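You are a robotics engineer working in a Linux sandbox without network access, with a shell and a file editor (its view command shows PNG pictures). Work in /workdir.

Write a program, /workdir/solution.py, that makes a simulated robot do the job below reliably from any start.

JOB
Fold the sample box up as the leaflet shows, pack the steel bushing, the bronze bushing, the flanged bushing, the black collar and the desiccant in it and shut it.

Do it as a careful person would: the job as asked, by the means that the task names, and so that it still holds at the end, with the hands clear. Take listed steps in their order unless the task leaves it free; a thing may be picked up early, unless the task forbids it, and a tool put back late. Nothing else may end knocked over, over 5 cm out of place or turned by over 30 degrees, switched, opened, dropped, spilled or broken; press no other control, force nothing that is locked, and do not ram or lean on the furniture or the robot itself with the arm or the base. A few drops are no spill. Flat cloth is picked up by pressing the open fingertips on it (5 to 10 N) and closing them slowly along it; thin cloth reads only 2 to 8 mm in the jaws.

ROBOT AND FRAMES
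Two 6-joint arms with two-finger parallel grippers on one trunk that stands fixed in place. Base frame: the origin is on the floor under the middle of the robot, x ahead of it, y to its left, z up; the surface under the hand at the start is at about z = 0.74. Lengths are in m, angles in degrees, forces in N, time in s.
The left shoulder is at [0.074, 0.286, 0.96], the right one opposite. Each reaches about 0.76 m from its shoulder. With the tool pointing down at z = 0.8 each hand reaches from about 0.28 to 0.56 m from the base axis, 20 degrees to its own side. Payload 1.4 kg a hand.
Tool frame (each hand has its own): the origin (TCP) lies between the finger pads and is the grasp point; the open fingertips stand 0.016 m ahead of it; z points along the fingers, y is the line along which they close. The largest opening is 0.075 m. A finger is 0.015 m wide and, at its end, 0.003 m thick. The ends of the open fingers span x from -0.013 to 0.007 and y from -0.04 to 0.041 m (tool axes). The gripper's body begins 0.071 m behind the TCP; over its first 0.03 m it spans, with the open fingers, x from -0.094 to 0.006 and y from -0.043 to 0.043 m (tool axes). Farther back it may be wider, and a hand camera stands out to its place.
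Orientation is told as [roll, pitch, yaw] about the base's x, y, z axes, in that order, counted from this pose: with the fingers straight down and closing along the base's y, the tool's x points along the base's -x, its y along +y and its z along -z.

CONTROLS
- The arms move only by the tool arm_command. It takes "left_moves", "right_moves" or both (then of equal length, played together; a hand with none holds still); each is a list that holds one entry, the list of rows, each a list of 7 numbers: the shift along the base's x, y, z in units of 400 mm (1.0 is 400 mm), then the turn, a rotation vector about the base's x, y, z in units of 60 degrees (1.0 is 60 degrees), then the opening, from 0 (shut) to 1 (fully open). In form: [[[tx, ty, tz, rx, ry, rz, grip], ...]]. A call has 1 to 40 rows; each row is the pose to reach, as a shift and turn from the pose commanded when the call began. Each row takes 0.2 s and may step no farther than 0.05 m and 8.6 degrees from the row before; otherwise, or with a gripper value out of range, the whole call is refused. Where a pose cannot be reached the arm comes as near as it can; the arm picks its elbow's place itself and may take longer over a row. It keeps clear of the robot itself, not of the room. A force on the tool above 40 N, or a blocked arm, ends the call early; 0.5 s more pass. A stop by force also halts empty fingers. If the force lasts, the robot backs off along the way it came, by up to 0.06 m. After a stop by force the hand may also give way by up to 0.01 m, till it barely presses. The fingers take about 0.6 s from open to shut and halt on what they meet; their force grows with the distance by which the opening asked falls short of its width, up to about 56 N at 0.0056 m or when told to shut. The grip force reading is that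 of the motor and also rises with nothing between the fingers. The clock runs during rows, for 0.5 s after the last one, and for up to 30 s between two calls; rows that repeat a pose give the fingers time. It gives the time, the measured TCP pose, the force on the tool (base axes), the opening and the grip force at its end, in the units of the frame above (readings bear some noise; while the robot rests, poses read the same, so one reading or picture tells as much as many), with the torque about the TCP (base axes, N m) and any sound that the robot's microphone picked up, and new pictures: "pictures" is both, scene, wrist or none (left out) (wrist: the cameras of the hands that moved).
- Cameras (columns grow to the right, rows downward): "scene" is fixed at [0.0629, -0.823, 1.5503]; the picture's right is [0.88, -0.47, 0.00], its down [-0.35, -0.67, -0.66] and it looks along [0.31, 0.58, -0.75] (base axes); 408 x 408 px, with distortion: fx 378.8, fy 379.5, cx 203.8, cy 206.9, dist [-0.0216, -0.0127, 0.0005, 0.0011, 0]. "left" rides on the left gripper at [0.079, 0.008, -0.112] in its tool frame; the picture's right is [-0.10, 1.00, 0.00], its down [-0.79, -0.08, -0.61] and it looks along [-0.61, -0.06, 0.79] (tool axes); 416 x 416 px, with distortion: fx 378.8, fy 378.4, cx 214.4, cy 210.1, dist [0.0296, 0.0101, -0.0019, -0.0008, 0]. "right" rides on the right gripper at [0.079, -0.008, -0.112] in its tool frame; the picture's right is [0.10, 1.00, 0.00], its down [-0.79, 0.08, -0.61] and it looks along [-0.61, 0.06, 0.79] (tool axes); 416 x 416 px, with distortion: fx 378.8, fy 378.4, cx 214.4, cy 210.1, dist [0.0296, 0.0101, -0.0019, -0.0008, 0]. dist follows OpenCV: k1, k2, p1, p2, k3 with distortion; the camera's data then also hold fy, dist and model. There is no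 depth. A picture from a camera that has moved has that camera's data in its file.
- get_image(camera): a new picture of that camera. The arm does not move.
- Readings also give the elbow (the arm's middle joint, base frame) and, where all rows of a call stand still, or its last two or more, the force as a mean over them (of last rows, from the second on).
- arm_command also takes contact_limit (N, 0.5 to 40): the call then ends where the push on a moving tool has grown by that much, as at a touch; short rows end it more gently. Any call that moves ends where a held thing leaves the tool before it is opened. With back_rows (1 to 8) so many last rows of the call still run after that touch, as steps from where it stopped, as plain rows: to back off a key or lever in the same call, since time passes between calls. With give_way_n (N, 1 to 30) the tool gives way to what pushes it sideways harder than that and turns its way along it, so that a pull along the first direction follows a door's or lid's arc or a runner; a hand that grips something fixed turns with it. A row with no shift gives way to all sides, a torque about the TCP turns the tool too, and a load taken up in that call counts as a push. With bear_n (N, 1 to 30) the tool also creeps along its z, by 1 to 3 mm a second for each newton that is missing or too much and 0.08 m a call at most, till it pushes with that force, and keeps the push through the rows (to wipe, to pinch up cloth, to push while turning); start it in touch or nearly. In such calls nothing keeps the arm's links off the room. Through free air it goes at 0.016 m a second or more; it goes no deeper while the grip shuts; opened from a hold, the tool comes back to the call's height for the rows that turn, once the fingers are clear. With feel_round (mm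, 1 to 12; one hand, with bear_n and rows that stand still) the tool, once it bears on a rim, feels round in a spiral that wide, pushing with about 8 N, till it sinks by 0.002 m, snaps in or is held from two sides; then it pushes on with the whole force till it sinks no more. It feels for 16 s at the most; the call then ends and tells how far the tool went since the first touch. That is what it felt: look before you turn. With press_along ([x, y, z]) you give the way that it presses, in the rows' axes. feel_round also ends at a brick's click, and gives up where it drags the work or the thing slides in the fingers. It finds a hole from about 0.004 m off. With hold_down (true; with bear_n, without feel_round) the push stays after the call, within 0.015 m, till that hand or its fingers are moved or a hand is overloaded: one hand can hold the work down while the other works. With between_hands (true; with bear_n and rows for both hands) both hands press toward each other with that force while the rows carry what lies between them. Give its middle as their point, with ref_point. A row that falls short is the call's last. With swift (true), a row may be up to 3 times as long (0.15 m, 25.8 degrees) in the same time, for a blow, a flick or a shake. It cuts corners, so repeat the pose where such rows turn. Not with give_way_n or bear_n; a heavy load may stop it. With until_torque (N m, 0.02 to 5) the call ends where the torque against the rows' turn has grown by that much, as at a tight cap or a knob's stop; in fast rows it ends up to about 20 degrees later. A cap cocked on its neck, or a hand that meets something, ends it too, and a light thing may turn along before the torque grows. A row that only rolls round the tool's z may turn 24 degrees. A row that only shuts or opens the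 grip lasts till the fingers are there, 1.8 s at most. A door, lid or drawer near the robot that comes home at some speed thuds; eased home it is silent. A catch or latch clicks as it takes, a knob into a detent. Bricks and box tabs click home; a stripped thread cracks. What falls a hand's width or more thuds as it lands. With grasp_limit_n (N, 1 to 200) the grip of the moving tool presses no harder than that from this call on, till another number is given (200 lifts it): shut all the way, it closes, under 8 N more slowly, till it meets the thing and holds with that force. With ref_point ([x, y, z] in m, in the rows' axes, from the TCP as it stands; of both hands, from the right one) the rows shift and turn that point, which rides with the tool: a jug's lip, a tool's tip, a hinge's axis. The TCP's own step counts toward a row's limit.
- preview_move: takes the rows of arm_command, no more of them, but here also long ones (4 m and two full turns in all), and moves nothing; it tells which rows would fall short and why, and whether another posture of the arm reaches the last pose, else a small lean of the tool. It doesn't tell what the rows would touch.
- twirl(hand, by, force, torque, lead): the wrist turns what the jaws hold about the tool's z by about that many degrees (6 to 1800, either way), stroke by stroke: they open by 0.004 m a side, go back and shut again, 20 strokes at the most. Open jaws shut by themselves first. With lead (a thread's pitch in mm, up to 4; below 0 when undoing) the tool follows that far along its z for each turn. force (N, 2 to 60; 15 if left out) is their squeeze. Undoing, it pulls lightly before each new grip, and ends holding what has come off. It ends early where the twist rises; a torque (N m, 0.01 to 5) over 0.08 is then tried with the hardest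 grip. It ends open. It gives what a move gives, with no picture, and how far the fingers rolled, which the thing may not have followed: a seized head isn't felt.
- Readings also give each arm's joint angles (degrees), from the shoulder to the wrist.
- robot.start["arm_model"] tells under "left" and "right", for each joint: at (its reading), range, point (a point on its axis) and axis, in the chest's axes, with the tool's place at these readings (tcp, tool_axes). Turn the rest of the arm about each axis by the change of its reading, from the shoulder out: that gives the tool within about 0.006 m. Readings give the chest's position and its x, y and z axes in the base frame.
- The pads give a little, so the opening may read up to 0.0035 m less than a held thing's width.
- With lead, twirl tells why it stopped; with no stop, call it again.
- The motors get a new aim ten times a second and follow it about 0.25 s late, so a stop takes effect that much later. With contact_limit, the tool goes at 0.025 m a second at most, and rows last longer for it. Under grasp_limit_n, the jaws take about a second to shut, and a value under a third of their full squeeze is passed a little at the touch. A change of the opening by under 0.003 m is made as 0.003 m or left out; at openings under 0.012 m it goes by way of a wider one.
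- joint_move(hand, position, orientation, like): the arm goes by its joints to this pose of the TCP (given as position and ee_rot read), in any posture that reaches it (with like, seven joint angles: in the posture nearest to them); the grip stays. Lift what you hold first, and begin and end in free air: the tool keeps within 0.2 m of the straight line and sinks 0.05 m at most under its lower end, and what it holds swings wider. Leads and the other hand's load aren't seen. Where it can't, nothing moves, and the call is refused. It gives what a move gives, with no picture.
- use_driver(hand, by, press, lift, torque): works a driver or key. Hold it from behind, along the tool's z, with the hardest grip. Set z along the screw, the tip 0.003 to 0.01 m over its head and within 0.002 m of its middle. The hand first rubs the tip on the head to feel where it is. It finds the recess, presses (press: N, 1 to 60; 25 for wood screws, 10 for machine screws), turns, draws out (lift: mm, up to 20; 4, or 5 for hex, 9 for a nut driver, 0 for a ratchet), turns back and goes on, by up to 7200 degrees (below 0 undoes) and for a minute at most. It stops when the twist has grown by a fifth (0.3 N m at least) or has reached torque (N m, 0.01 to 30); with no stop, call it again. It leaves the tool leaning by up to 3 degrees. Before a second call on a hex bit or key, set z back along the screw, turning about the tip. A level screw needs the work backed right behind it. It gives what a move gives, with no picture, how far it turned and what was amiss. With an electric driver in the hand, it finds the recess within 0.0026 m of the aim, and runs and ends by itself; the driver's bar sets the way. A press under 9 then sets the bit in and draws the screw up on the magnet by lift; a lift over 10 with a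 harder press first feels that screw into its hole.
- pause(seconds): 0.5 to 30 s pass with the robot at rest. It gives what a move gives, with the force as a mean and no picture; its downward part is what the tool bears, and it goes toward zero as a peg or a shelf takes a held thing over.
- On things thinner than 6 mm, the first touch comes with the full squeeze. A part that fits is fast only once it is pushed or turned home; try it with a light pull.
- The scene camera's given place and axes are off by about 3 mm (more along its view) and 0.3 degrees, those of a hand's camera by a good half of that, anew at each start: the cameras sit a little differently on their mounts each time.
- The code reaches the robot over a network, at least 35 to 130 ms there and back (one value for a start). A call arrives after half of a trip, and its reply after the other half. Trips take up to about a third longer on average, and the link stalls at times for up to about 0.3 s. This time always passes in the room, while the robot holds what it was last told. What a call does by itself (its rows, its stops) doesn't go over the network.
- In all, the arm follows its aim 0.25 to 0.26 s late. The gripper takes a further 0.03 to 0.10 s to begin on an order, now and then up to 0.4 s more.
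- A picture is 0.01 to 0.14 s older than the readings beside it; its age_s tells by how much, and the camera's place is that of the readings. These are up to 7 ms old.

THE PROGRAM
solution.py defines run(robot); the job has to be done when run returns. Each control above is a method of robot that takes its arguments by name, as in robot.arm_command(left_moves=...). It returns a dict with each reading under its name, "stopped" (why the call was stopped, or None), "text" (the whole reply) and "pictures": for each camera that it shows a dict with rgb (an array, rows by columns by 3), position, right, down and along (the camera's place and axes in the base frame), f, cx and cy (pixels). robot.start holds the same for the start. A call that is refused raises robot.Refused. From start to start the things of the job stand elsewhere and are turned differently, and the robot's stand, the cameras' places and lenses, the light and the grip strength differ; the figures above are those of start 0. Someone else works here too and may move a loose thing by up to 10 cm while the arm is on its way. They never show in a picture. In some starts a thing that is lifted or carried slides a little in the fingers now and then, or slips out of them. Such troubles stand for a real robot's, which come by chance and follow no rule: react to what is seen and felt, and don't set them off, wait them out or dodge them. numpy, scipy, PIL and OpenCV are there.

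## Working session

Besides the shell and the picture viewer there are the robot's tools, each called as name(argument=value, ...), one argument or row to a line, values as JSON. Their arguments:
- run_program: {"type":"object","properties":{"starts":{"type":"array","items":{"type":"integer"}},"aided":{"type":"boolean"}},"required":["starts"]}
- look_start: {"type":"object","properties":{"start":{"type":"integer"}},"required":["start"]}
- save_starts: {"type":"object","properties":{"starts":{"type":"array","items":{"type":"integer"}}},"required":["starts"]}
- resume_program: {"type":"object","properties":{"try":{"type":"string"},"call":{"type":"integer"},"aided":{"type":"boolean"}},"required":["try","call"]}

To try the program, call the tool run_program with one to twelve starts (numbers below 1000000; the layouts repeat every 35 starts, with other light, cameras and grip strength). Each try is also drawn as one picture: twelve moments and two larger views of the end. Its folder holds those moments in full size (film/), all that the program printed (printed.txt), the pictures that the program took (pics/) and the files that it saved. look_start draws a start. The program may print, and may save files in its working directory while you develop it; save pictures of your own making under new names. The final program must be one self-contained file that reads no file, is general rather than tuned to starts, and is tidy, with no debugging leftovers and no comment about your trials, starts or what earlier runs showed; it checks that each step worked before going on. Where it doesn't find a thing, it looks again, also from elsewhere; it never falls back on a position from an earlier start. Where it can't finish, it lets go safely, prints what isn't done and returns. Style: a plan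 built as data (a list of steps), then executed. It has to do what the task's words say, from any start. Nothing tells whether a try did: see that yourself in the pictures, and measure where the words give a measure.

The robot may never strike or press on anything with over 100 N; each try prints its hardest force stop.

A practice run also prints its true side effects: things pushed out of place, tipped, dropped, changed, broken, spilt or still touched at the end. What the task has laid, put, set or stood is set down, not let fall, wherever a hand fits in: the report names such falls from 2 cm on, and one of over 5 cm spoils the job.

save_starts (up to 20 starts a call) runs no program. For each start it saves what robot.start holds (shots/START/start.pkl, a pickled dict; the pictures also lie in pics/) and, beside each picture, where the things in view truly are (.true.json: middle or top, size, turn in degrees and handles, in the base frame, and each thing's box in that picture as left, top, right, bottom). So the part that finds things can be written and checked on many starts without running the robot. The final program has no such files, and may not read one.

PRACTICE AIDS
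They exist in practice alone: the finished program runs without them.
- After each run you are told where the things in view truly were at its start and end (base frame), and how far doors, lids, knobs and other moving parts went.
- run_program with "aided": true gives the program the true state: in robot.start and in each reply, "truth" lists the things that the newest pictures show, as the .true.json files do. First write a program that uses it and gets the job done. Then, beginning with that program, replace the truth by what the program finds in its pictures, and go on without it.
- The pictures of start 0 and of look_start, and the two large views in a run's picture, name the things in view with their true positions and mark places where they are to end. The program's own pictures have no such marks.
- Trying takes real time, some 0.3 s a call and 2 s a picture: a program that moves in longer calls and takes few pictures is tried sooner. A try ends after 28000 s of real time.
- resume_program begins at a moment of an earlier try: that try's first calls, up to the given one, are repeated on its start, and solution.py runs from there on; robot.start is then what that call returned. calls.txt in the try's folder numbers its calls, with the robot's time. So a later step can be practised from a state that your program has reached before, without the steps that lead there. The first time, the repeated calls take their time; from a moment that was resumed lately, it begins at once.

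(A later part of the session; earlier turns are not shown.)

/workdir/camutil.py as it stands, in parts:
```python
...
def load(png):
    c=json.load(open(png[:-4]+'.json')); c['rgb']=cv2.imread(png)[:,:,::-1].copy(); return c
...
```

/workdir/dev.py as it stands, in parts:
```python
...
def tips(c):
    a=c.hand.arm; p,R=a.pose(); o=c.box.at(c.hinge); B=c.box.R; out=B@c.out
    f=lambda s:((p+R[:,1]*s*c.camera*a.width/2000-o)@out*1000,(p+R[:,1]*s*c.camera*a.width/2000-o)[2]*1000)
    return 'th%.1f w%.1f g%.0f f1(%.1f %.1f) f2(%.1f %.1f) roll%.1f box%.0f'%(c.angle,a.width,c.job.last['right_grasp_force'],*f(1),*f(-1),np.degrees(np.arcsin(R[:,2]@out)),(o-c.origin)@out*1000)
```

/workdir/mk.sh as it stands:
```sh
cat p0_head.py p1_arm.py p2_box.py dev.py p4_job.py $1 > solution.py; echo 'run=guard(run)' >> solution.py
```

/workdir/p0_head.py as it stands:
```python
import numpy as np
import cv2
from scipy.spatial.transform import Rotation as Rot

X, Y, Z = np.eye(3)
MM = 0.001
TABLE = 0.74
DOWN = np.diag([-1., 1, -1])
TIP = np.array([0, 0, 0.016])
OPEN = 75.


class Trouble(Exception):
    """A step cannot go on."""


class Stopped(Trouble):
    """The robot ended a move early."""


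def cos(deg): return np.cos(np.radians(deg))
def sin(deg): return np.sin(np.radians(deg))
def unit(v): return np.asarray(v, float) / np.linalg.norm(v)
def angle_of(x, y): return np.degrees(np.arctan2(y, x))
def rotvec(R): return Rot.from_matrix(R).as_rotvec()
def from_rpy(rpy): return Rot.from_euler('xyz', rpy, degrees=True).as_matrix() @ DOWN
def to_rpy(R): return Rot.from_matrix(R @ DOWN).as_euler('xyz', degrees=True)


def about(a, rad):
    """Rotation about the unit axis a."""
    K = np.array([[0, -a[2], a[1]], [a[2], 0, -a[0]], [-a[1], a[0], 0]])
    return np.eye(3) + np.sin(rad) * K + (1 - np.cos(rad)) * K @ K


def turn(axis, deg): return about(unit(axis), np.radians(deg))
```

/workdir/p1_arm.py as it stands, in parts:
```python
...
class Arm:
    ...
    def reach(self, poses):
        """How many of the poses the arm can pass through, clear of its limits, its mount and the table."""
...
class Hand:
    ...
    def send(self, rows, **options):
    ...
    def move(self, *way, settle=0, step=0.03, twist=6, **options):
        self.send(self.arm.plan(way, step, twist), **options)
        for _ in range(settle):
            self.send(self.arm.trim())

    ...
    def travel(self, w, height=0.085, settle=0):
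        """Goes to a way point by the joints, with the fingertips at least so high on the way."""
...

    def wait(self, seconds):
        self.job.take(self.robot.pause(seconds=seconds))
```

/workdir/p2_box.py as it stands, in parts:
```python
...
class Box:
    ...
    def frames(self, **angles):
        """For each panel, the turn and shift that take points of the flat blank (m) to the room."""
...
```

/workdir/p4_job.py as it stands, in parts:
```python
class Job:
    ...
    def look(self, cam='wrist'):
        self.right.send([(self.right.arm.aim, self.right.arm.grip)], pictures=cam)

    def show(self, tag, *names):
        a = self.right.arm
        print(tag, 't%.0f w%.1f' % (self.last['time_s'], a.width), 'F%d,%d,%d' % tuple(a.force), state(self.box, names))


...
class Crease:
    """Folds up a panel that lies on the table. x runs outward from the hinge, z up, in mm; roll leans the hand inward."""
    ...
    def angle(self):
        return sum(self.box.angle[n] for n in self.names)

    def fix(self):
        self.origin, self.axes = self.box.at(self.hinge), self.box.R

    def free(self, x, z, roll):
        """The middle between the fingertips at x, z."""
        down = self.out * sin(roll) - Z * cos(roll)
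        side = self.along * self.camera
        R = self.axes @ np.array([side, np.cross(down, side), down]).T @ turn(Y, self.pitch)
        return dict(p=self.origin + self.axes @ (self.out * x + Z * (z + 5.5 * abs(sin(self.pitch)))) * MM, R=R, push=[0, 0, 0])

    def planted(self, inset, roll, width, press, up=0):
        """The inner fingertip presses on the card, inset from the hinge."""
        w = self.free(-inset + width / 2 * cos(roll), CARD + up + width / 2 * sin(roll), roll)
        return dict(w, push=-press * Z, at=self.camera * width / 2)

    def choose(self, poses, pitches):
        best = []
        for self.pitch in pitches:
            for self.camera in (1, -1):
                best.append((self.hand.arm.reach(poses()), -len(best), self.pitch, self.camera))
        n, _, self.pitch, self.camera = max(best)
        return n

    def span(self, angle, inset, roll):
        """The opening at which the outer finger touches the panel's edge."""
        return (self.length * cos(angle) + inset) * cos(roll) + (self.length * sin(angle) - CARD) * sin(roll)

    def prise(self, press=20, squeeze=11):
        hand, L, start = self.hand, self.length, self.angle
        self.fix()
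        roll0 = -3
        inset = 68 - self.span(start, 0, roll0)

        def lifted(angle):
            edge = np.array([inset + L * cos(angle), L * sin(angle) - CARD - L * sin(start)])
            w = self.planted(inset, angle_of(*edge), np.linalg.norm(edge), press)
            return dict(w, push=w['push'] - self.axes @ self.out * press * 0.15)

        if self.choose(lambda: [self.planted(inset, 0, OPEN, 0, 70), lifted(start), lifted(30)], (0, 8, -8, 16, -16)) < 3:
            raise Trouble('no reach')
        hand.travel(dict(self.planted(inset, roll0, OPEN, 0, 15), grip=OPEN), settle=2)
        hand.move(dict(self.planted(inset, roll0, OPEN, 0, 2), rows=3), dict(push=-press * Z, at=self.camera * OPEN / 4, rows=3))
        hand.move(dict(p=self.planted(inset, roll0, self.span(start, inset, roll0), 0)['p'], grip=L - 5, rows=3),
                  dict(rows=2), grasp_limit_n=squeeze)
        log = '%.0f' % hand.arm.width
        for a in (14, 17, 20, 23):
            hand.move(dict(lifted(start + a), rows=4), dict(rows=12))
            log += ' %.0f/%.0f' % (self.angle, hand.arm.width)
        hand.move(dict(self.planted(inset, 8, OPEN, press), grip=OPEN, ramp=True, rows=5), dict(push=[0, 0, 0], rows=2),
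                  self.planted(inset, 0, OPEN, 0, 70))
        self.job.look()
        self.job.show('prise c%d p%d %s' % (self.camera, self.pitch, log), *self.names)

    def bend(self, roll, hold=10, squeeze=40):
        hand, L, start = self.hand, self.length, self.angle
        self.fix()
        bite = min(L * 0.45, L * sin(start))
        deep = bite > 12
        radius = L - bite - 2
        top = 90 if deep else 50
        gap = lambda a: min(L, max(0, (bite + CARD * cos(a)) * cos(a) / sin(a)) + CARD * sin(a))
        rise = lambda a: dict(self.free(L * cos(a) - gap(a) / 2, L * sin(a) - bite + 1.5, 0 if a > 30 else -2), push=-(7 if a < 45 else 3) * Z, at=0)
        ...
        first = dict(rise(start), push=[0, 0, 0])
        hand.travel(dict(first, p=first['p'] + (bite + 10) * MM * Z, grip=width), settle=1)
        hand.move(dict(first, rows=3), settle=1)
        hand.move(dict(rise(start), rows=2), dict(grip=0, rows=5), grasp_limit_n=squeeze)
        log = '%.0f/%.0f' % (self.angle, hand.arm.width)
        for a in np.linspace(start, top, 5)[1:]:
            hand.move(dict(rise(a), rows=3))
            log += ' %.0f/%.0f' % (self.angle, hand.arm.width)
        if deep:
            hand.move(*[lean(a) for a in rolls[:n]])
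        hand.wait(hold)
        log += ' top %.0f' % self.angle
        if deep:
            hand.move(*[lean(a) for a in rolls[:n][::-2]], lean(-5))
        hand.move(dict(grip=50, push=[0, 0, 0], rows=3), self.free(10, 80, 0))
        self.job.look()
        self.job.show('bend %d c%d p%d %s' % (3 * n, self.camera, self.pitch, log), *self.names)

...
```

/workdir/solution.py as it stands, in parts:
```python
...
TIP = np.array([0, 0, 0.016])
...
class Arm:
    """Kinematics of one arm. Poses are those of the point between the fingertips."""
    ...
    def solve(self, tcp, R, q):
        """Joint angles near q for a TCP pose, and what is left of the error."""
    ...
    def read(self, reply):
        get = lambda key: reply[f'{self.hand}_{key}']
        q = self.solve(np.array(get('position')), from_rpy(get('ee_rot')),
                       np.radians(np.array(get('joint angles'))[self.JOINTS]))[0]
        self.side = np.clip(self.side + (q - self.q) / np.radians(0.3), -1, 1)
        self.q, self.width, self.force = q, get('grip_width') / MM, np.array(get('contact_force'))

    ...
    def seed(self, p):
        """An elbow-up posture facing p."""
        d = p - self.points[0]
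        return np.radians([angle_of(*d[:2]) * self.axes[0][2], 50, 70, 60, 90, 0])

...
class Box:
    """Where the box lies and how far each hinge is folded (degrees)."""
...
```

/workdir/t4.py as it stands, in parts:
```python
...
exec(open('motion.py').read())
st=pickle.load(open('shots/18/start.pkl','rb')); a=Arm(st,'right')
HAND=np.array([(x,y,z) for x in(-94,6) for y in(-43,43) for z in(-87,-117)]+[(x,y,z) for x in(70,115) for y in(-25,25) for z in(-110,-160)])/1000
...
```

```bash
cd /workdir
grep -n " 21[0-9]\.[0-9] s" runs/033_start18/calls.txt | head; cat >> p4_job.py <<'E'
def ear_pinch(job, side, end, goal=135, hold=8):
    hand, box, name = job.right, job.box, f'{side} {end} ear'
    sx, sy = (-1 if side == 'near' else 1), (1 if end == 'front' else -1)
    start = box.angle[name]
    def pose(a, up=0):
        R, t = box.frames(**{name.replace(' ', '_'): a, side + '_side': 88})[name]
        e = R @ Y * sy; e = unit(e * [1, 1, 0])
        cam = e * sx
        return dict(p=R @ np.array([sx * 122, sy * (78.2 + (30 if sx < 0 else 40)), 1.5]) * MM + t + up * MM * Z, R=np.array([cam, np.cross(-Z, cam), -Z]).T)
    way = [pose(a) for a in np.arange(start, goal + 1, 5)]
    print('reach', hand.arm.reach(way), len(way))
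    hand.travel(dict(pose(start, 35), grip=40), settle=1)
    hand.move(pose(start), settle=1)
    hand.move(dict(grip=0, rows=4), grasp_limit_n=25); job.show('shut', name, side + ' side')
    for k in range(0, len(way), 7):
        hand.move(*way[k:k + 7], pictures='both' if k == 14 else 'none'); job.show('turn %d' % (start + 5 * k + 30), name, side + ' side')
    hand.wait(hold); job.show('held', name, side + ' side')
    hand.move(*way[::-1][:10])
    hand.move(dict(grip=30, rows=3), dict(p=hand.arm.goal[0] + 0.06 * Z)); job.look(); job.show('up', name, side + ' side')

E
cat > e1.py <<'E'
def run(robot):
    job=Job(robot); job.look('both'); hand=job.right
    ear_pinch(job,'near','front')
E
sh mk.sh e1.py
```

```text
110:110 210.0 s pause
111:111 214.0 s arm_command
112:112 215.9 s arm_command
113:113 216.7 s arm_command
114:114 217.5 s arm_command
```

resume_program(
  try="033_start18",
  call=113,
  aided=true,
)

```text
start 18: the program ran to its end; ended at 248 s after 16 calls; force stops 0; side effects: none; picture: runs/034_start18/film.png
truly, at the start (base frame, m): sample box middle [0.44, -0.05, 0.741], turned 172.0 degrees; steel bushing middle [0.452, 0.182, 0.75], turned -140.0 degrees; sample box inside top [0.439, -0.052, 0.743], turned 172.0 degrees; bronze bushing middle [0.378, 0.263, 0.75], turned -98.0 degrees; flanged bushing middle [0.555, 0.176, 0.75], turned 108.0 degrees; black collar middle [0.534, 0.37, 0.748], turned 83.0 degrees; desiccant middle [0.618, 0.286, 0.75], turned -32.0 degrees; sample box right side middle [0.321, -0.034, 0.741], turned to 0.0 degrees (shut 90.0, open 0.0); sample box right front ear middle [0.336, 0.073, 0.741], turned to -0.0 degrees (shut 90.0, open 0.0); sample box right back ear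 middle [0.306, -0.137, 0.741], turned to 0.0 degrees (shut 90.0, open 0.0); sample box inner wall middle [0.461, 0.107, 0.741], turned to 0.0 degrees (shut 90.0, open 0.0); sample box front wall middle [0.454, 0.054, 0.741], turned to -0.0 degrees (shut 90.0, open 0.0); sample box wall top middle [0.458, 0.081, 0.741], turned to -0.0 degrees (shut 90.0, open 0.0); sample box back wall middle [0.425, -0.154, 0.741], turned to -0.0 degrees (shut 90.0, open 0.0); sample box right lid wing middle [0.302, -0.241, 0.741], turned to 0.0 degrees (shut 90.0, open 0.0); sample box lid middle [0.411, -0.253, 0.741], turned to 0.0 degrees (shut 90.0, open 0.0)
truly, at the end (base frame, m): sample box middle [0.395, -0.209, 0.742], turned 174.0 degrees; steel bushing middle [0.452, 0.182, 0.75], turned -140.0 degrees; sample box inside top [0.395, -0.211, 0.743], turned 174.0 degrees; bronze bushing middle [0.378, 0.263, 0.75], turned -98.0 degrees; flanged bushing middle [0.555, 0.176, 0.75], turned 108.0 degrees; black collar middle [0.534, 0.37, 0.748], turned 83.0 degrees; desiccant middle [0.618, 0.286, 0.75], turned -32.0 degrees; sample box right front ear middle [0.331, -0.118, 0.77], turned to 78.1 degrees (shut 90.0, open 0.0); sample box right side middle [0.295, -0.199, 0.765], turned to 79.5 degrees (shut 90.0, open 0.0); sample box front wall middle [0.406, -0.105, 0.742], turned to 0.4 degrees (shut 90.0, open 0.0); sample box wall top middle [0.409, -0.078, 0.742], turned to -0.0 degrees (shut 90.0, open 0.0); sample box inner wall middle [0.411, -0.052, 0.742], turned to -0.0 degrees (shut 90.0, open 0.0); sample box left front ear middle [0.505, -0.113, 0.765], turned to -1.1 degrees (shut 90.0, open 0.0); sample box left side middle [0.493, -0.219, 0.765], turned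 to 84.5 degrees (shut 90.0, open 0.0); sample box right back ear middle [0.284, -0.303, 0.765], turned to -0.1 degrees (shut 90.0, open 0.0); sample box back wall middle [0.384, -0.314, 0.742], turned to -0.2 degrees (shut 90.0, open 0.0)
truly, parts that move: sample box right side turns from 90 (shut) to 0 (open) degrees: 0 at the start, 0 to 91.1 on the way, 79.5 at the end; sample box right front ear turns from 90 (shut) to 0 (open) degrees: -0 at the start, -0.2 to 132.4 on the way, 78.1 at the end; sample box right back ear turns from 90 (shut) to 0 (open) degrees: 0 at the start, -0.1 to 0 on the way, -0.1 at the end; sample box inner wall turns from 90 (shut) to 0 (open) degrees: 0 at the start, 0 to 0 on the way, -0 at the end; sample box front wall turns from 90 (shut) to 0 (open) degrees: -0 at the start, -0 to 0.6 on the way, 0.4 at the end; sample box wall top turns from 90 (shut) to 0 (open) degrees: -0 at the start, -0 to -0 on the way, -0 at the end; sample box back wall turns from 90 (shut) to 0 (open) degrees: -0 at the start, -0.4 to 0.6 on the way, -0.2 at the end; sample box right lid wing turns from 90 (shut) to 0 (open) degrees: 0 at the start, 0 to 1 on the way, 1 at the end
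reach 28 28
shut t225 w16.4 F0,1,-1 |403 -199 -2.6 0| nfe=0 ns=78
turn 30 t227 w2.3 F-3,-1,1 |400 -201 -2.4 0| nfe=0 ns=90
turn 65 t229 w2.3 F3,2,0 |395 -204 -4.0 0| nfe=0 ns=91
turn 100 t231 w2.3 F3,2,0 |393 -204 -4.8 0| nfe=96 ns=91
turn 135 t233 w2.3 F3,1,0 |393 -206 -5.1 0| nfe=131 ns=91
held t242 w2.3 F3,2,0 |393 -206 -5.3 0| nfe=132 ns=91
up t248 w30.4 F0,0,-1 |395 -209 -6.0 0| nfe=78 ns=80
```

```bash
cd /workdir && cat > t5.py <<'E'
import pickle
src=open('solution.py').read(); exec(src)
st=pickle.load(open('shots/18/start.pkl','rb')); a=Arm(st,'right')
box=Box()
for x,y in ((.385,-.2),(.385,-.25),(.4,-.25),(.385,-.28),(.4,-.28),(.37,-.25),(.37,-.2)):
  box.origin=np.array([x,y,.74]); out=[]
  for side in('near','far'):
    for end in('front','back'):
      name=f'{side} {end} ear'; sx, sy = (-1 if side == 'near' else 1), (1 if end == 'front' else -1)
      def pose(an, up=0):
        R, t = box.frames(**{name.replace(' ', '_'): an, side + '_side': 88})[name]
        e = R @ Y * sy; e = unit(e * [1, 1, 0]); cam = e * sx
        return dict(p=R @ np.array([sx * 122, sy * (78.2 + (30 if sx < 0 else 40)), 1.5]) * MM + t + up * MM * Z, R=np.array([cam, np.cross(-Z, cam), -Z]).T)
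      way=[pose(0,55)]+[pose(k) for k in range(0,141,10)]+[pose(85,55)]
      q=a.seed(way[0]['p']);m=[]
      for w in way:
        q,e=a.solve(w['p']-w['R']@TIP,w['R'],q); m.append(np.degrees([*np.minimum(q-a.range[:,0],a.range[:,1]-q)[2:],e*100]))
      out.append('%s %d %s'%(name[:6],a.reach(way),np.round(np.min(m,0)[[0,1,3]])))
  print(x,y,out)
E
python3 t5.py
```

```text
0.385 -0.2 ['near f 17 [49. 40. 44.]', 'near b 17 [32. 44. 41.]', 'far fr 17 [67. 25.  6.]', 'far ba 17 [81. 31. 32.]']
0.385 -0.25 ['near f 17 [45. 42. 53.]', 'near b 17 [36. 44. 52.]', 'far fr 17 [74. 28. 12.]', 'far ba 17 [81. 31. 25.]']
0.4 -0.25 ['near f 17 [49. 41. 54.]', 'near b 17 [39. 43. 51.]', 'far fr 17 [68. 25. 12.]', 'far ba 17 [75. 29. 25.]']
0.385 -0.28 ['near f 17 [43. 43. 59.]', 'near b 17 [39. 44. 58.]', 'far fr 17 [77. 29. 15.]', 'far ba 17 [80. 31. 21.]']
0.4 -0.28 ['near f 17 [47. 42. 60.]', 'near b 17 [43. 43. 57.]', 'far fr 17 [71. 27. 16.]', 'far ba 17 [74. 28. 21.]']
0.37 -0.25 ['near f 17 [41. 43. 53.]', 'near b 17 [33. 45. 54.]', 'far fr 17 [80. 30. 11.]', 'far ba 17 [80. 33. 25.]']
0.37 -0.2 ['near f 17 [45. 41. 43.]', 'near b 17 [29. 45. 42.]', 'far fr 17 [73. 27.  5.]', 'far ba 17 [81. 33. 32.]']
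```

```bash
cd /workdir && python3 - <<'E'
s=open('p1_arm.py').read()
s=s.replace('''    def wait(self''','''    def jaws(self, width, force=None):
        """Opens or shuts the fingers where the hand stands, till they rest."""
        options = dict(grasp_limit_n=force) if force else {}
        for _ in range(4):
            before = self.arm.width
            self.send([(self.arm.aim, width)], **options)
            if abs(self.arm.width - before) < 1.5 or abs(self.arm.width - width) < 3.5:
                break

    def wait(self''')
open('p1_arm.py','w').write(s)
s=open('p4_job.py').read()
a=s.index("def ear_pinch(")
s=s[:a]+'''def fold_ear(job, side, end, goal=140, hold=10):
    hand, box, name = job.right, job.box, f'{side} {end} ear'
    sx, sy = (-1 if side == 'near' else 1), (1 if end == 'front' else -1)
    start = box.angle[name]
    def pose(a, up=0):
        R, t = box.frames(**{name.replace(' ', '_'): a, side + '_side': 87})[name]
        cam = unit(R @ Y * [1, 1, 0]) * sx * sy
        return dict(p=R @ np.array([sx * 122, sy * (78.2 + (30 if sx < 0 else 40)), 1.5]) * MM + t + up * MM * Z, R=np.array([cam, np.cross(-Z, cam), -Z]).T)
    way = [pose(a) for a in np.arange(start, goal + 1, 5)]
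    way = way[:hand.arm.reach(way)]
    hand.travel(dict(pose(start, 35), grip=40), settle=1)
    hand.move(pose(start), settle=1)
    hand.jaws(0, 25)
    hand.move(*way)
    hand.wait(hold); top = box.angle[name]
    hand.move(*way[:-12:-1])
    hand.move(dict(grip=24, rows=3), dict(p=hand.arm.goal[0] + 0.06 * Z)); job.look(); job.show('ear %d %.0f' % (len(way), top), name, side + ' side')

'''
s=s.replace("def prise(self, press=20, squeeze=11):","def prise(self, press=20, squeeze=11, inset=None, angles=(14, 17, 20, 22)):").replace("inset = 68 - self.span(start, 0, roll0)","inset = inset or 68 - self.span(start, 0, roll0)").replace("for a in (14, 17, 20, 23):","for a in angles:")
s=s.replace("""        hand.travel(dict(self.planted(inset, roll0, OPEN, 0, 15), grip=OPEN), settle=2)
        hand.move(dict(self.planted(inset, roll0, OPEN, 0, 2), rows=3), dict(push=-press * Z, at=self.camera * OPEN / 4, rows=3))
""","""        wide = self.span(start, inset, roll0) + 7
        hand.travel(dict(self.planted(inset, roll0, wide, 0, 15), grip=wide), settle=2)
        hand.move(dict(self.planted(inset, roll0, wide, 0, 2), rows=3), dict(push=-press * Z, at=self.camera * wide / 4, rows=3))
""")
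open('p4_job.py','w').write(s)
E
cat > e1.py <<'E'
def run(robot):
    job=Job(robot); job.look('both'); hand=job.right
    for side,end in (('near','back'),('far','back'),('far','front')): fold_ear(job,side,end)
    c=Crease(job,['top','inner'],(0,135.4),(0,1),46.1)
    for k in range(3):
        c.prise(22,14,6,(14,18,22,26,30)); print(tips(c))
        if c.angle>5: break
    c.bend(54)
    job.look('both')
E
sh mk.sh e1.py
```

```text
(no output)
```

resume_program(
  try="034_start18",
  call=129,
  aided=true,
)

```text
start 18: the program ran to its end; ended at 314 s after 23 calls; force stops 0; side effects: none; picture: runs/035_start18/film.png
truly, at the start (base frame, m): sample box middle [0.44, -0.05, 0.741], turned 172.0 degrees; steel bushing middle [0.452, 0.182, 0.75], turned -140.0 degrees; sample box inside top [0.439, -0.052, 0.743], turned 172.0 degrees; bronze bushing middle [0.378, 0.263, 0.75], turned -98.0 degrees; flanged bushing middle [0.555, 0.176, 0.75], turned 108.0 degrees; black collar middle [0.534, 0.37, 0.748], turned 83.0 degrees; desiccant middle [0.618, 0.286, 0.75], turned -32.0 degrees; sample box right side middle [0.321, -0.034, 0.741], turned to 0.0 degrees (shut 90.0, open 0.0); sample box right front ear middle [0.336, 0.073, 0.741], turned to -0.0 degrees (shut 90.0, open 0.0); sample box right back ear middle [0.306, -0.137, 0.741], turned to 0.0 degrees (shut 90.0, open 0.0); sample box inner wall middle [0.461, 0.107, 0.741], turned to 0.0 degrees (shut 90.0, open 0.0); sample box front wall middle [0.454, 0.054, 0.741], turned to -0.0 degrees (shut 90.0, open 0.0); sample box wall top middle [0.458, 0.081, 0.741], turned to -0.0 degrees (shut 90.0, open 0.0); sample box back wall middle [0.425, -0.154,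 0.741], turned to -0.0 degrees (shut 90.0, open 0.0); sample box right lid wing middle [0.302, -0.241, 0.741], turned to 0.0 degrees (shut 90.0, open 0.0); sample box lid middle [0.411, -0.253, 0.741], turned to 0.0 degrees (shut 90.0, open 0.0)
truly, at the end (base frame, m): sample box middle [0.397, -0.197, 0.742], turned 170.0 degrees; steel bushing middle [0.452, 0.182, 0.75], turned -140.0 degrees; sample box inside top [0.397, -0.199, 0.743], turned 170.0 degrees; bronze bushing middle [0.378, 0.263, 0.75], turned -98.0 degrees; black collar middle [0.534, 0.37, 0.748], turned 83.0 degrees; desiccant middle [0.618, 0.286, 0.75], turned -32.0 degrees; sample box left back ear middle [0.454, -0.292, 0.767], turned to 79.6 degrees (shut 90.0, open 0.0); sample box left side middle [0.494, -0.215, 0.765], turned to 85.1 degrees (shut 90.0, open 0.0); sample box back wall middle [0.379, -0.301, 0.742], turned to -0.3 degrees (shut 90.0, open 0.0); sample box right back ear middle [0.309, -0.264, 0.77], turned to 81.7 degrees (shut 90.0, open 0.0); sample box left lid wing middle [0.468, -0.422, 0.742], turned to 0.5 degrees (shut 90.0, open 0.0); sample box lid middle [0.361, -0.399, 0.741], turned to 0.2 degrees (shut 90.0, open 0.0); sample box right side middle [0.298, -0.179, 0.765], turned to 79.5 degrees (shut 90.0, open 0.0); sample box left front ear middle [0.514, -0.109, 0.765], turned to -1.0 degrees (shut 90.0, open 0.0); sample box front wall middle [0.416, -0.094, 0.742], turned to 0.3 degrees (shut 90.0, open 0.0); sample box right lid wing middle [0.252, -0.382, 0.742], turned to 0.9 degrees (shut 90.0, open 0.0)
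truly, parts that move: sample box right side turns from 90 (shut) to 0 (open) degrees: 0 at the start, 0 to 91.1 on the way, 79.5 at the end; sample box right front ear turns from 90 (shut) to 0 (open) degrees: -0 at the start, -0 to 78.1 on the way, 78 at the end; sample box right back ear turns from 90 (shut) to 0 (open) degrees: 0 at the start, -1.2 to 137.8 on the way, 81.7 at the end; sample box inner wall turns from 90 (shut) to 0 (open) degrees: 0 at the start, 0 to 0 on the way, -0 at the end; sample box front wall turns from 90 (shut) to 0 (open) degrees: -0 at the start, -0 to 0.4 on the way, 0.3 at the end; sample box wall top turns from 90 (shut) to 0 (open) degrees: -0 at the start, -0 to -0 on the way, -0 at the end; sample box back wall turns from 90 (shut) to 0 (open) degrees: -0 at the start, -0.6 to 0.4 on the way, -0.3 at the end; sample box right lid wing turns from 90 (shut) to 0 (open) degrees: 0 at the start, 0 to 1 on the way, 0.9 at the end
ear 29 138 t282 w24.6 F-1,0,-2 |390 -206 -4.2 0| nbe=82 ns=80
ear 29 134 t314 w24.6 F1,0,-1 |397 -197 -10.2 0| fbe=80 fs=85
ERR the right arm does not reach [ 0.5 -0.1  0.8]
```

```bash
cd /workdir && cat >> p4_job.py <<'E'
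def shift_box(job, x, y, yaw=0, slack=(0.012, 0.025, 4)):
    hand, box = job.right, job.box
    if abs(box.origin[0] - x) < slack[0] and abs(box.origin[1] - y) < slack[1] and abs(box.yaw - yaw) < slack[2]:
        return
    wall = Crease(job, ['far side'], (96.5, 0), (1, 0), 47.3)
    def poses():
        wall.fix()
        here = [wall.free(26 * cos(wall.angle), z, 0) for z in (62, 26)]
        wall.axes = turn(Z, yaw)
        wall.origin = np.array([x, y, TABLE]) + wall.axes @ wall.hinge * MM
        return here + [wall.free(0, z, 0) for z in (27, 80)]
    wall.choose(poses, (0, 10, -10))
    over, down, there, up = poses()
    hand.travel(dict(over, grip=36), settle=1)
    hand.move(down)
    hand.jaws(0, 25)
    hand.move(there, step=0.015, twist=3, settle=1)
    hand.jaws(30)
    hand.move(up)
    job.look(); job.show('shift')

E
cat > e1.py <<'E'
def run(robot):
    job=Job(robot); job.look('both'); hand=job.right
    shift_box(job,0.395,-0.25,2)
    fold_ear(job,'far','front')
    c=Crease(job,['top','inner'],(0,135.4),(0,1),46.1)
    for k in range(3):
        c.prise(22,14,6,(14,18,22,26,30))
        if c.angle>5: break
    c.bend(54)
    job.look('both')
E
sh mk.sh e1.py; tail -2 runs/035_start18/calls.txt
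```

```text
151 313.5 s arm_command
152 314.3 s arm_command
```

resume_program(
  try="035_start18",
  call=152,
  aided=true,
)

```text
start 18: the program ran to its end; ended at 484 s after 75 calls; force stops 0; side effects: none; picture: runs/036_start18/film.png
truly, at the start (base frame, m): sample box middle [0.44, -0.05, 0.741], turned 172.0 degrees; steel bushing middle [0.452, 0.182, 0.75], turned -140.0 degrees; sample box inside top [0.439, -0.052, 0.743], turned 172.0 degrees; bronze bushing middle [0.378, 0.263, 0.75], turned -98.0 degrees; flanged bushing middle [0.555, 0.176, 0.75], turned 108.0 degrees; black collar middle [0.534, 0.37, 0.748], turned 83.0 degrees; desiccant middle [0.618, 0.286, 0.75], turned -32.0 degrees; sample box right side middle [0.321, -0.034, 0.741], turned to 0.0 degrees (shut 90.0, open 0.0); sample box right front ear middle [0.336, 0.073, 0.741], turned to -0.0 degrees (shut 90.0, open 0.0); sample box right back ear middle [0.306, -0.137, 0.741], turned to 0.0 degrees (shut 90.0, open 0.0); sample box inner wall middle [0.461, 0.107, 0.741], turned to 0.0 degrees (shut 90.0, open 0.0); sample box front wall middle [0.454, 0.054, 0.741], turned to -0.0 degrees (shut 90.0, open 0.0); sample box wall top middle [0.458, 0.081, 0.741], turned to -0.0 degrees (shut 90.0, open 0.0); sample box back wall middle [0.425, -0.154, 0.741], turned to -0.0 degrees (shut 90.0, open 0.0); sample box right lid wing middle [0.302, -0.241, 0.741], turned to 0.0 degrees (shut 90.0, open 0.0); sample box lid middle [0.411, -0.253, 0.741], turned to 0.0 degrees (shut 90.0, open 0.0)
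truly, at the end (base frame, m): sample box middle [0.406, -0.27, 0.741], turned -172.0 degrees; steel bushing middle [0.452, 0.182, 0.75], turned -140.0 degrees; sample box inside top [0.406, -0.271, 0.743], turned -172.0 degrees; bronze bushing middle [0.378, 0.263, 0.75], turned -98.0 degrees; flanged bushing middle [0.555, 0.176, 0.75], turned 108.0 degrees; black collar middle [0.534, 0.37, 0.748], turned 83.0 degrees; desiccant middle [0.618, 0.286, 0.75], turned -32.0 degrees; sample box inner wall middle [0.385, -0.113, 0.746], turned to 11.1 degrees (shut 90.0, open 0.0); sample box wall top middle [0.388, -0.139, 0.742], turned to -0.5 degrees (shut 90.0, open 0.0); sample box front wall middle [0.392, -0.165, 0.742], turned to 0.5 degrees (shut 90.0, open 0.0); sample box left front ear middle [0.464, -0.177, 0.767], turned to 79.3 degrees (shut 90.0, open 0.0); sample box right front ear middle [0.322, -0.196, 0.77], turned to 77.3 degrees (shut 90.0, open 0.0); sample box left side middle [0.504, -0.256, 0.765], turned to 85.0 degrees (shut 90.0, open 0.0); sample box right side middle [0.306, -0.283, 0.765], turned to 79.2 degrees (shut 90.0, open 0.0); sample box right back ear middle [0.343, -0.361, 0.769], turned to 81.1 degrees (shut 90.0, open 0.0); sample box left back ear middle [0.489, -0.342, 0.767], turned to 78.9 degrees (shut 90.0, open 0.0)
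truly, parts that move: sample box right side turns from 90 (shut) to 0 (open) degrees: 0 at the start, 0 to 90.1 on the way, 79.2 at the end; sample box right front ear turns from 90 (shut) to 0 (open) degrees: -0 at the start, -0 to 78.1 on the way, 77.3 at the end; sample box right back ear turns from 90 (shut) to 0 (open) degrees: 0 at the start, -1.2 to 137.8 on the way, 81.1 at the end; sample box inner wall turns from 90 (shut) to 0 (open) degrees: 0 at the start, 0 to 27 on the way, 11.1 at the end; sample box front wall turns from 90 (shut) to 0 (open) degrees: -0 at the start, -0.2 to 3 on the way, 0.5 at the end; sample box wall top turns from 90 (shut) to 0 (open) degrees: -0 at the start, -0.5 to 13.1 on the way, -0.5 at the end; sample box back wall turns from 90 (shut) to 0 (open) degrees: -0 at the start, -0.6 to 0.3 on the way, 0.1 at the end; sample box right lid wing turns from 90 (shut) to 0 (open) degrees: 0 at the start, 0 to 1 on the way, 0.9 at the end
shift t330 w30.4 F-2,0,-2 |399 -251 3.0 0| ns=79 nfe=78 nbe=82 fs=85 fbe=80
ear 29 135 t365 w24.6 F0,0,-2 |404 -256 7.3 0| ffe=80 fs=85
prise c-1 p0 51 14/50 18/49 22/49 25/49 29/47 t394 w74.5 F1,0,-2 |404 -257 7.4 0| top=1 in=2
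prise c-1 p0 54 16/53 20/53 24/53 28/52 30/49 t423 w74.9 F0,0,-1 |404 -256 7.1 0| top=1 in=4
prise c-1 p0 55 19/54 19/54 23/53 27/52 30/50 t452 w74.5 F-1,-1,-1 |404 -255 7.1 0| top=1 in=4
bend 0 c-1 p0 17/23 26/14 28/12 31/12 37/9 top 40 t483 w49.9 F0,0,-2 |406 -270 7.9 0| top=-0 in=11
```

```bash
cd /workdir && cat >> p4_job.py <<'E'
def on_inner(box, front, top, inner, bite=21, x=-18):
    R, t = box.frames(front=front, top=top, inner=inner)['inner']
    down, cam = -(R @ Y), -(R @ X)
    return dict(p=R @ np.array([x, 181.5 - bite, 1.5]) * MM + t, R=np.array([cam, np.cross(down, cam), down]).T, push=[0, 0, 0])

E
python3 - <<'E'
s=open('p4_job.py').read()
s=s.replace("def bend(self, roll, hold=10, squeeze=40):","def bend(self, roll, hold=10, squeeze=40, then=None):").replace("""        if deep:
            hand.move(*[lean(a) for a in rolls[:n]])
""","""        if deep and then:
            print(log); return then(bite)
        if deep:
            hand.move(*[lean(a) for a in rolls[:n]])
""")
open('p4_job.py','w').write(s)
E
cat > e1.py <<'E'
def run(robot):
    job=Job(robot); job.look('both'); hand=job.right; box=job.box
    c=Crease(job,['top','inner'],(-18,132),(0,1),49.5)
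    def then(bite):
        b0=Box(); b0.origin,b0.yaw=box.origin.copy(),box.yaw; F=('front','top','inner')
        def go(a,b,hold):
            hand.move(*[on_inner(b0,*(np.array(a)+(np.array(b)-a)*f),bite=bite) for f in np.linspace(0,1,12)[1:]],pictures='both'); job.show('at %s'%(b,),*F)
            if hold: hand.wait(hold); job.show('held',*F)
        go((0,45,45),(10,67,67),0); go((10,67,67),(40,52,52),10); go((40,52,52),(8,68,68),10); go((8,68,68),(16,37,37),0)
        hand.move(dict(grip=40,rows=3),dict(p=hand.arm.goal[0]+0.05*Z)); job.look('both'); job.show('up',*F)
    for k in range(3):
        if c.angle>60: break
        c.bend(54,then=then)
E
sh mk.sh e1.py; tail -1 runs/036_start18/calls.txt
```

```text
227 483.8 s arm_command
```

resume_program(
  try="036_start18",
  call=227,
  aided=true,
)

```text
start 18: the program ran to its end; ended at 565 s after 33 calls; force stops 0; side effects: none; picture: runs/037_start18/film.png
truly, at the start (base frame, m): sample box middle [0.44, -0.05, 0.741], turned 172.0 degrees; steel bushing middle [0.452, 0.182, 0.75], turned -140.0 degrees; sample box inside top [0.439, -0.052, 0.743], turned 172.0 degrees; bronze bushing middle [0.378, 0.263, 0.75], turned -98.0 degrees; flanged bushing middle [0.555, 0.176, 0.75], turned 108.0 degrees; black collar middle [0.534, 0.37, 0.748], turned 83.0 degrees; desiccant middle [0.618, 0.286, 0.75], turned -32.0 degrees; sample box right side middle [0.321, -0.034, 0.741], turned to 0.0 degrees (shut 90.0, open 0.0); sample box right front ear middle [0.336, 0.073, 0.741], turned to -0.0 degrees (shut 90.0, open 0.0); sample box right back ear middle [0.306, -0.137, 0.741], turned to 0.0 degrees (shut 90.0, open 0.0); sample box inner wall middle [0.461, 0.107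, 0.741], turned to 0.0 degrees (shut 90.0, open 0.0); sample box front wall middle [0.454, 0.054, 0.741], turned to -0.0 degrees (shut 90.0, open 0.0); sample box wall top middle [0.458, 0.081, 0.741], turned to -0.0 degrees (shut 90.0, open 0.0); sample box back wall middle [0.425, -0.154, 0.741], turned to -0.0 degrees (shut 90.0, open 0.0); sample box right lid wing middle [0.302, -0.241, 0.741], turned to 0.0 degrees (shut 90.0, open 0.0); sample box lid middle [0.411, -0.253, 0.741], turned to 0.0 degrees (shut 90.0, open 0.0)
truly, at the end (base frame, m): sample box middle [0.412, -0.295, 0.742], turned -172.0 degrees; steel bushing middle [0.452, 0.182, 0.75], turned -140.0 degrees; sample box inside top [0.412, -0.297, 0.743], turned -172.0 degrees; bronze bushing middle [0.378, 0.263, 0.75], turned -98.0 degrees; flanged bushing middle [0.555, 0.176, 0.75], turned 108.0 degrees; black collar middle [0.534, 0.37, 0.748], turned 83.0 degrees; desiccant middle [0.618, 0.286, 0.75], turned -32.0 degrees; sample box inner wall middle [0.391, -0.156, 0.765], turned to 73.5 degrees (shut 90.0, open 0.0); sample box right front ear middle [0.327, -0.222, 0.77], turned to 76.8 degrees (shut 90.0, open 0.0); sample box wall top middle [0.392, -0.164, 0.742], turned to 1.4 degrees (shut 90.0, open 0.0); sample box front wall middle [0.396, -0.191, 0.742], turned to 0.9 degrees (shut 90.0, open 0.0); sample box left front ear middle [0.469, -0.202, 0.768], turned to 78.8 degrees (shut 90.0, open 0.0); sample box right side middle [0.312, -0.31, 0.765], turned to 79.0 degrees (shut 90.0, open 0.0); sample box left side middle [0.509, -0.28, 0.765], turned to 84.8 degrees (shut 90.0, open 0.0); sample box right back ear middle [0.349, -0.388, 0.77], turned to 80.6 degrees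 (shut 90.0, open 0.0); sample box left back ear middle [0.496, -0.367, 0.767], turned to 78.5 degrees (shut 90.0, open 0.0)
truly, parts that move: sample box right side turns from 90 (shut) to 0 (open) degrees: 0 at the start, 0 to 79.5 on the way, 79 at the end; sample box right front ear turns from 90 (shut) to 0 (open) degrees: -0 at the start, -0 to 77.3 on the way, 76.8 at the end; sample box right back ear turns from 90 (shut) to 0 (open) degrees: 0 at the start, 0 to 81.7 on the way, 80.6 at the end; sample box inner wall turns from 90 (shut) to 0 (open) degrees: 0 at the start, 0 to 124.1 on the way, 73.5 at the end; sample box front wall turns from 90 (shut) to 0 (open) degrees: -0 at the start, -0.2 to 8.5 on the way, 0.9 at the end; sample box wall top turns from 90 (shut) to 0 (open) degrees: -0 at the start, -0.5 to 11.7 on the way, 1.4 at the end; sample box back wall turns from 90 (shut) to 0 (open) degrees: -0 at the start, -0.4 to 4.7 on the way, -0 at the end; sample box right lid wing turns from 90 (shut) to 0 (open) degrees: 0 at the start, 0 to 0.9 on the way, 0.8 at the end
bend 0 c-1 p0 25/23 33/17 38/14 43/12 58/8 top 64 t516 w49.9 F0,0,0 |410 -283 8.0 0| top=0 in=28
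84/2 86/2 85/2 83/2 83/2
at (10, 67, 67) t533 w2.3 F-4,1,2 |420 -307 10.2 3| fr=8 top=7 in=121
at (40, 52, 52) t536 w2.3 F0,0,-2 |422 -314 10.4 8| fr=8 top=9 in=118
held t546 w2.3 F0,0,-2 |423 -315 10.3 9| fr=8 top=8 in=118
at (8, 68, 68) t549 w2.3 F0,0,1 |419 -307 9.5 3| fr=8 top=8 in=124
held t559 w2.3 F0,-1,1 |418 -306 9.6 3| fr=8 top=8 in=124
at (16, 37, 37) t562 w2.3 F-3,-1,1 |414 -292 8.9 6| fr=3 top=2 in=79
up t564 w40.2 F0,0,-2 |412 -295 8.3 0| fr=1 top=1 in=74
```

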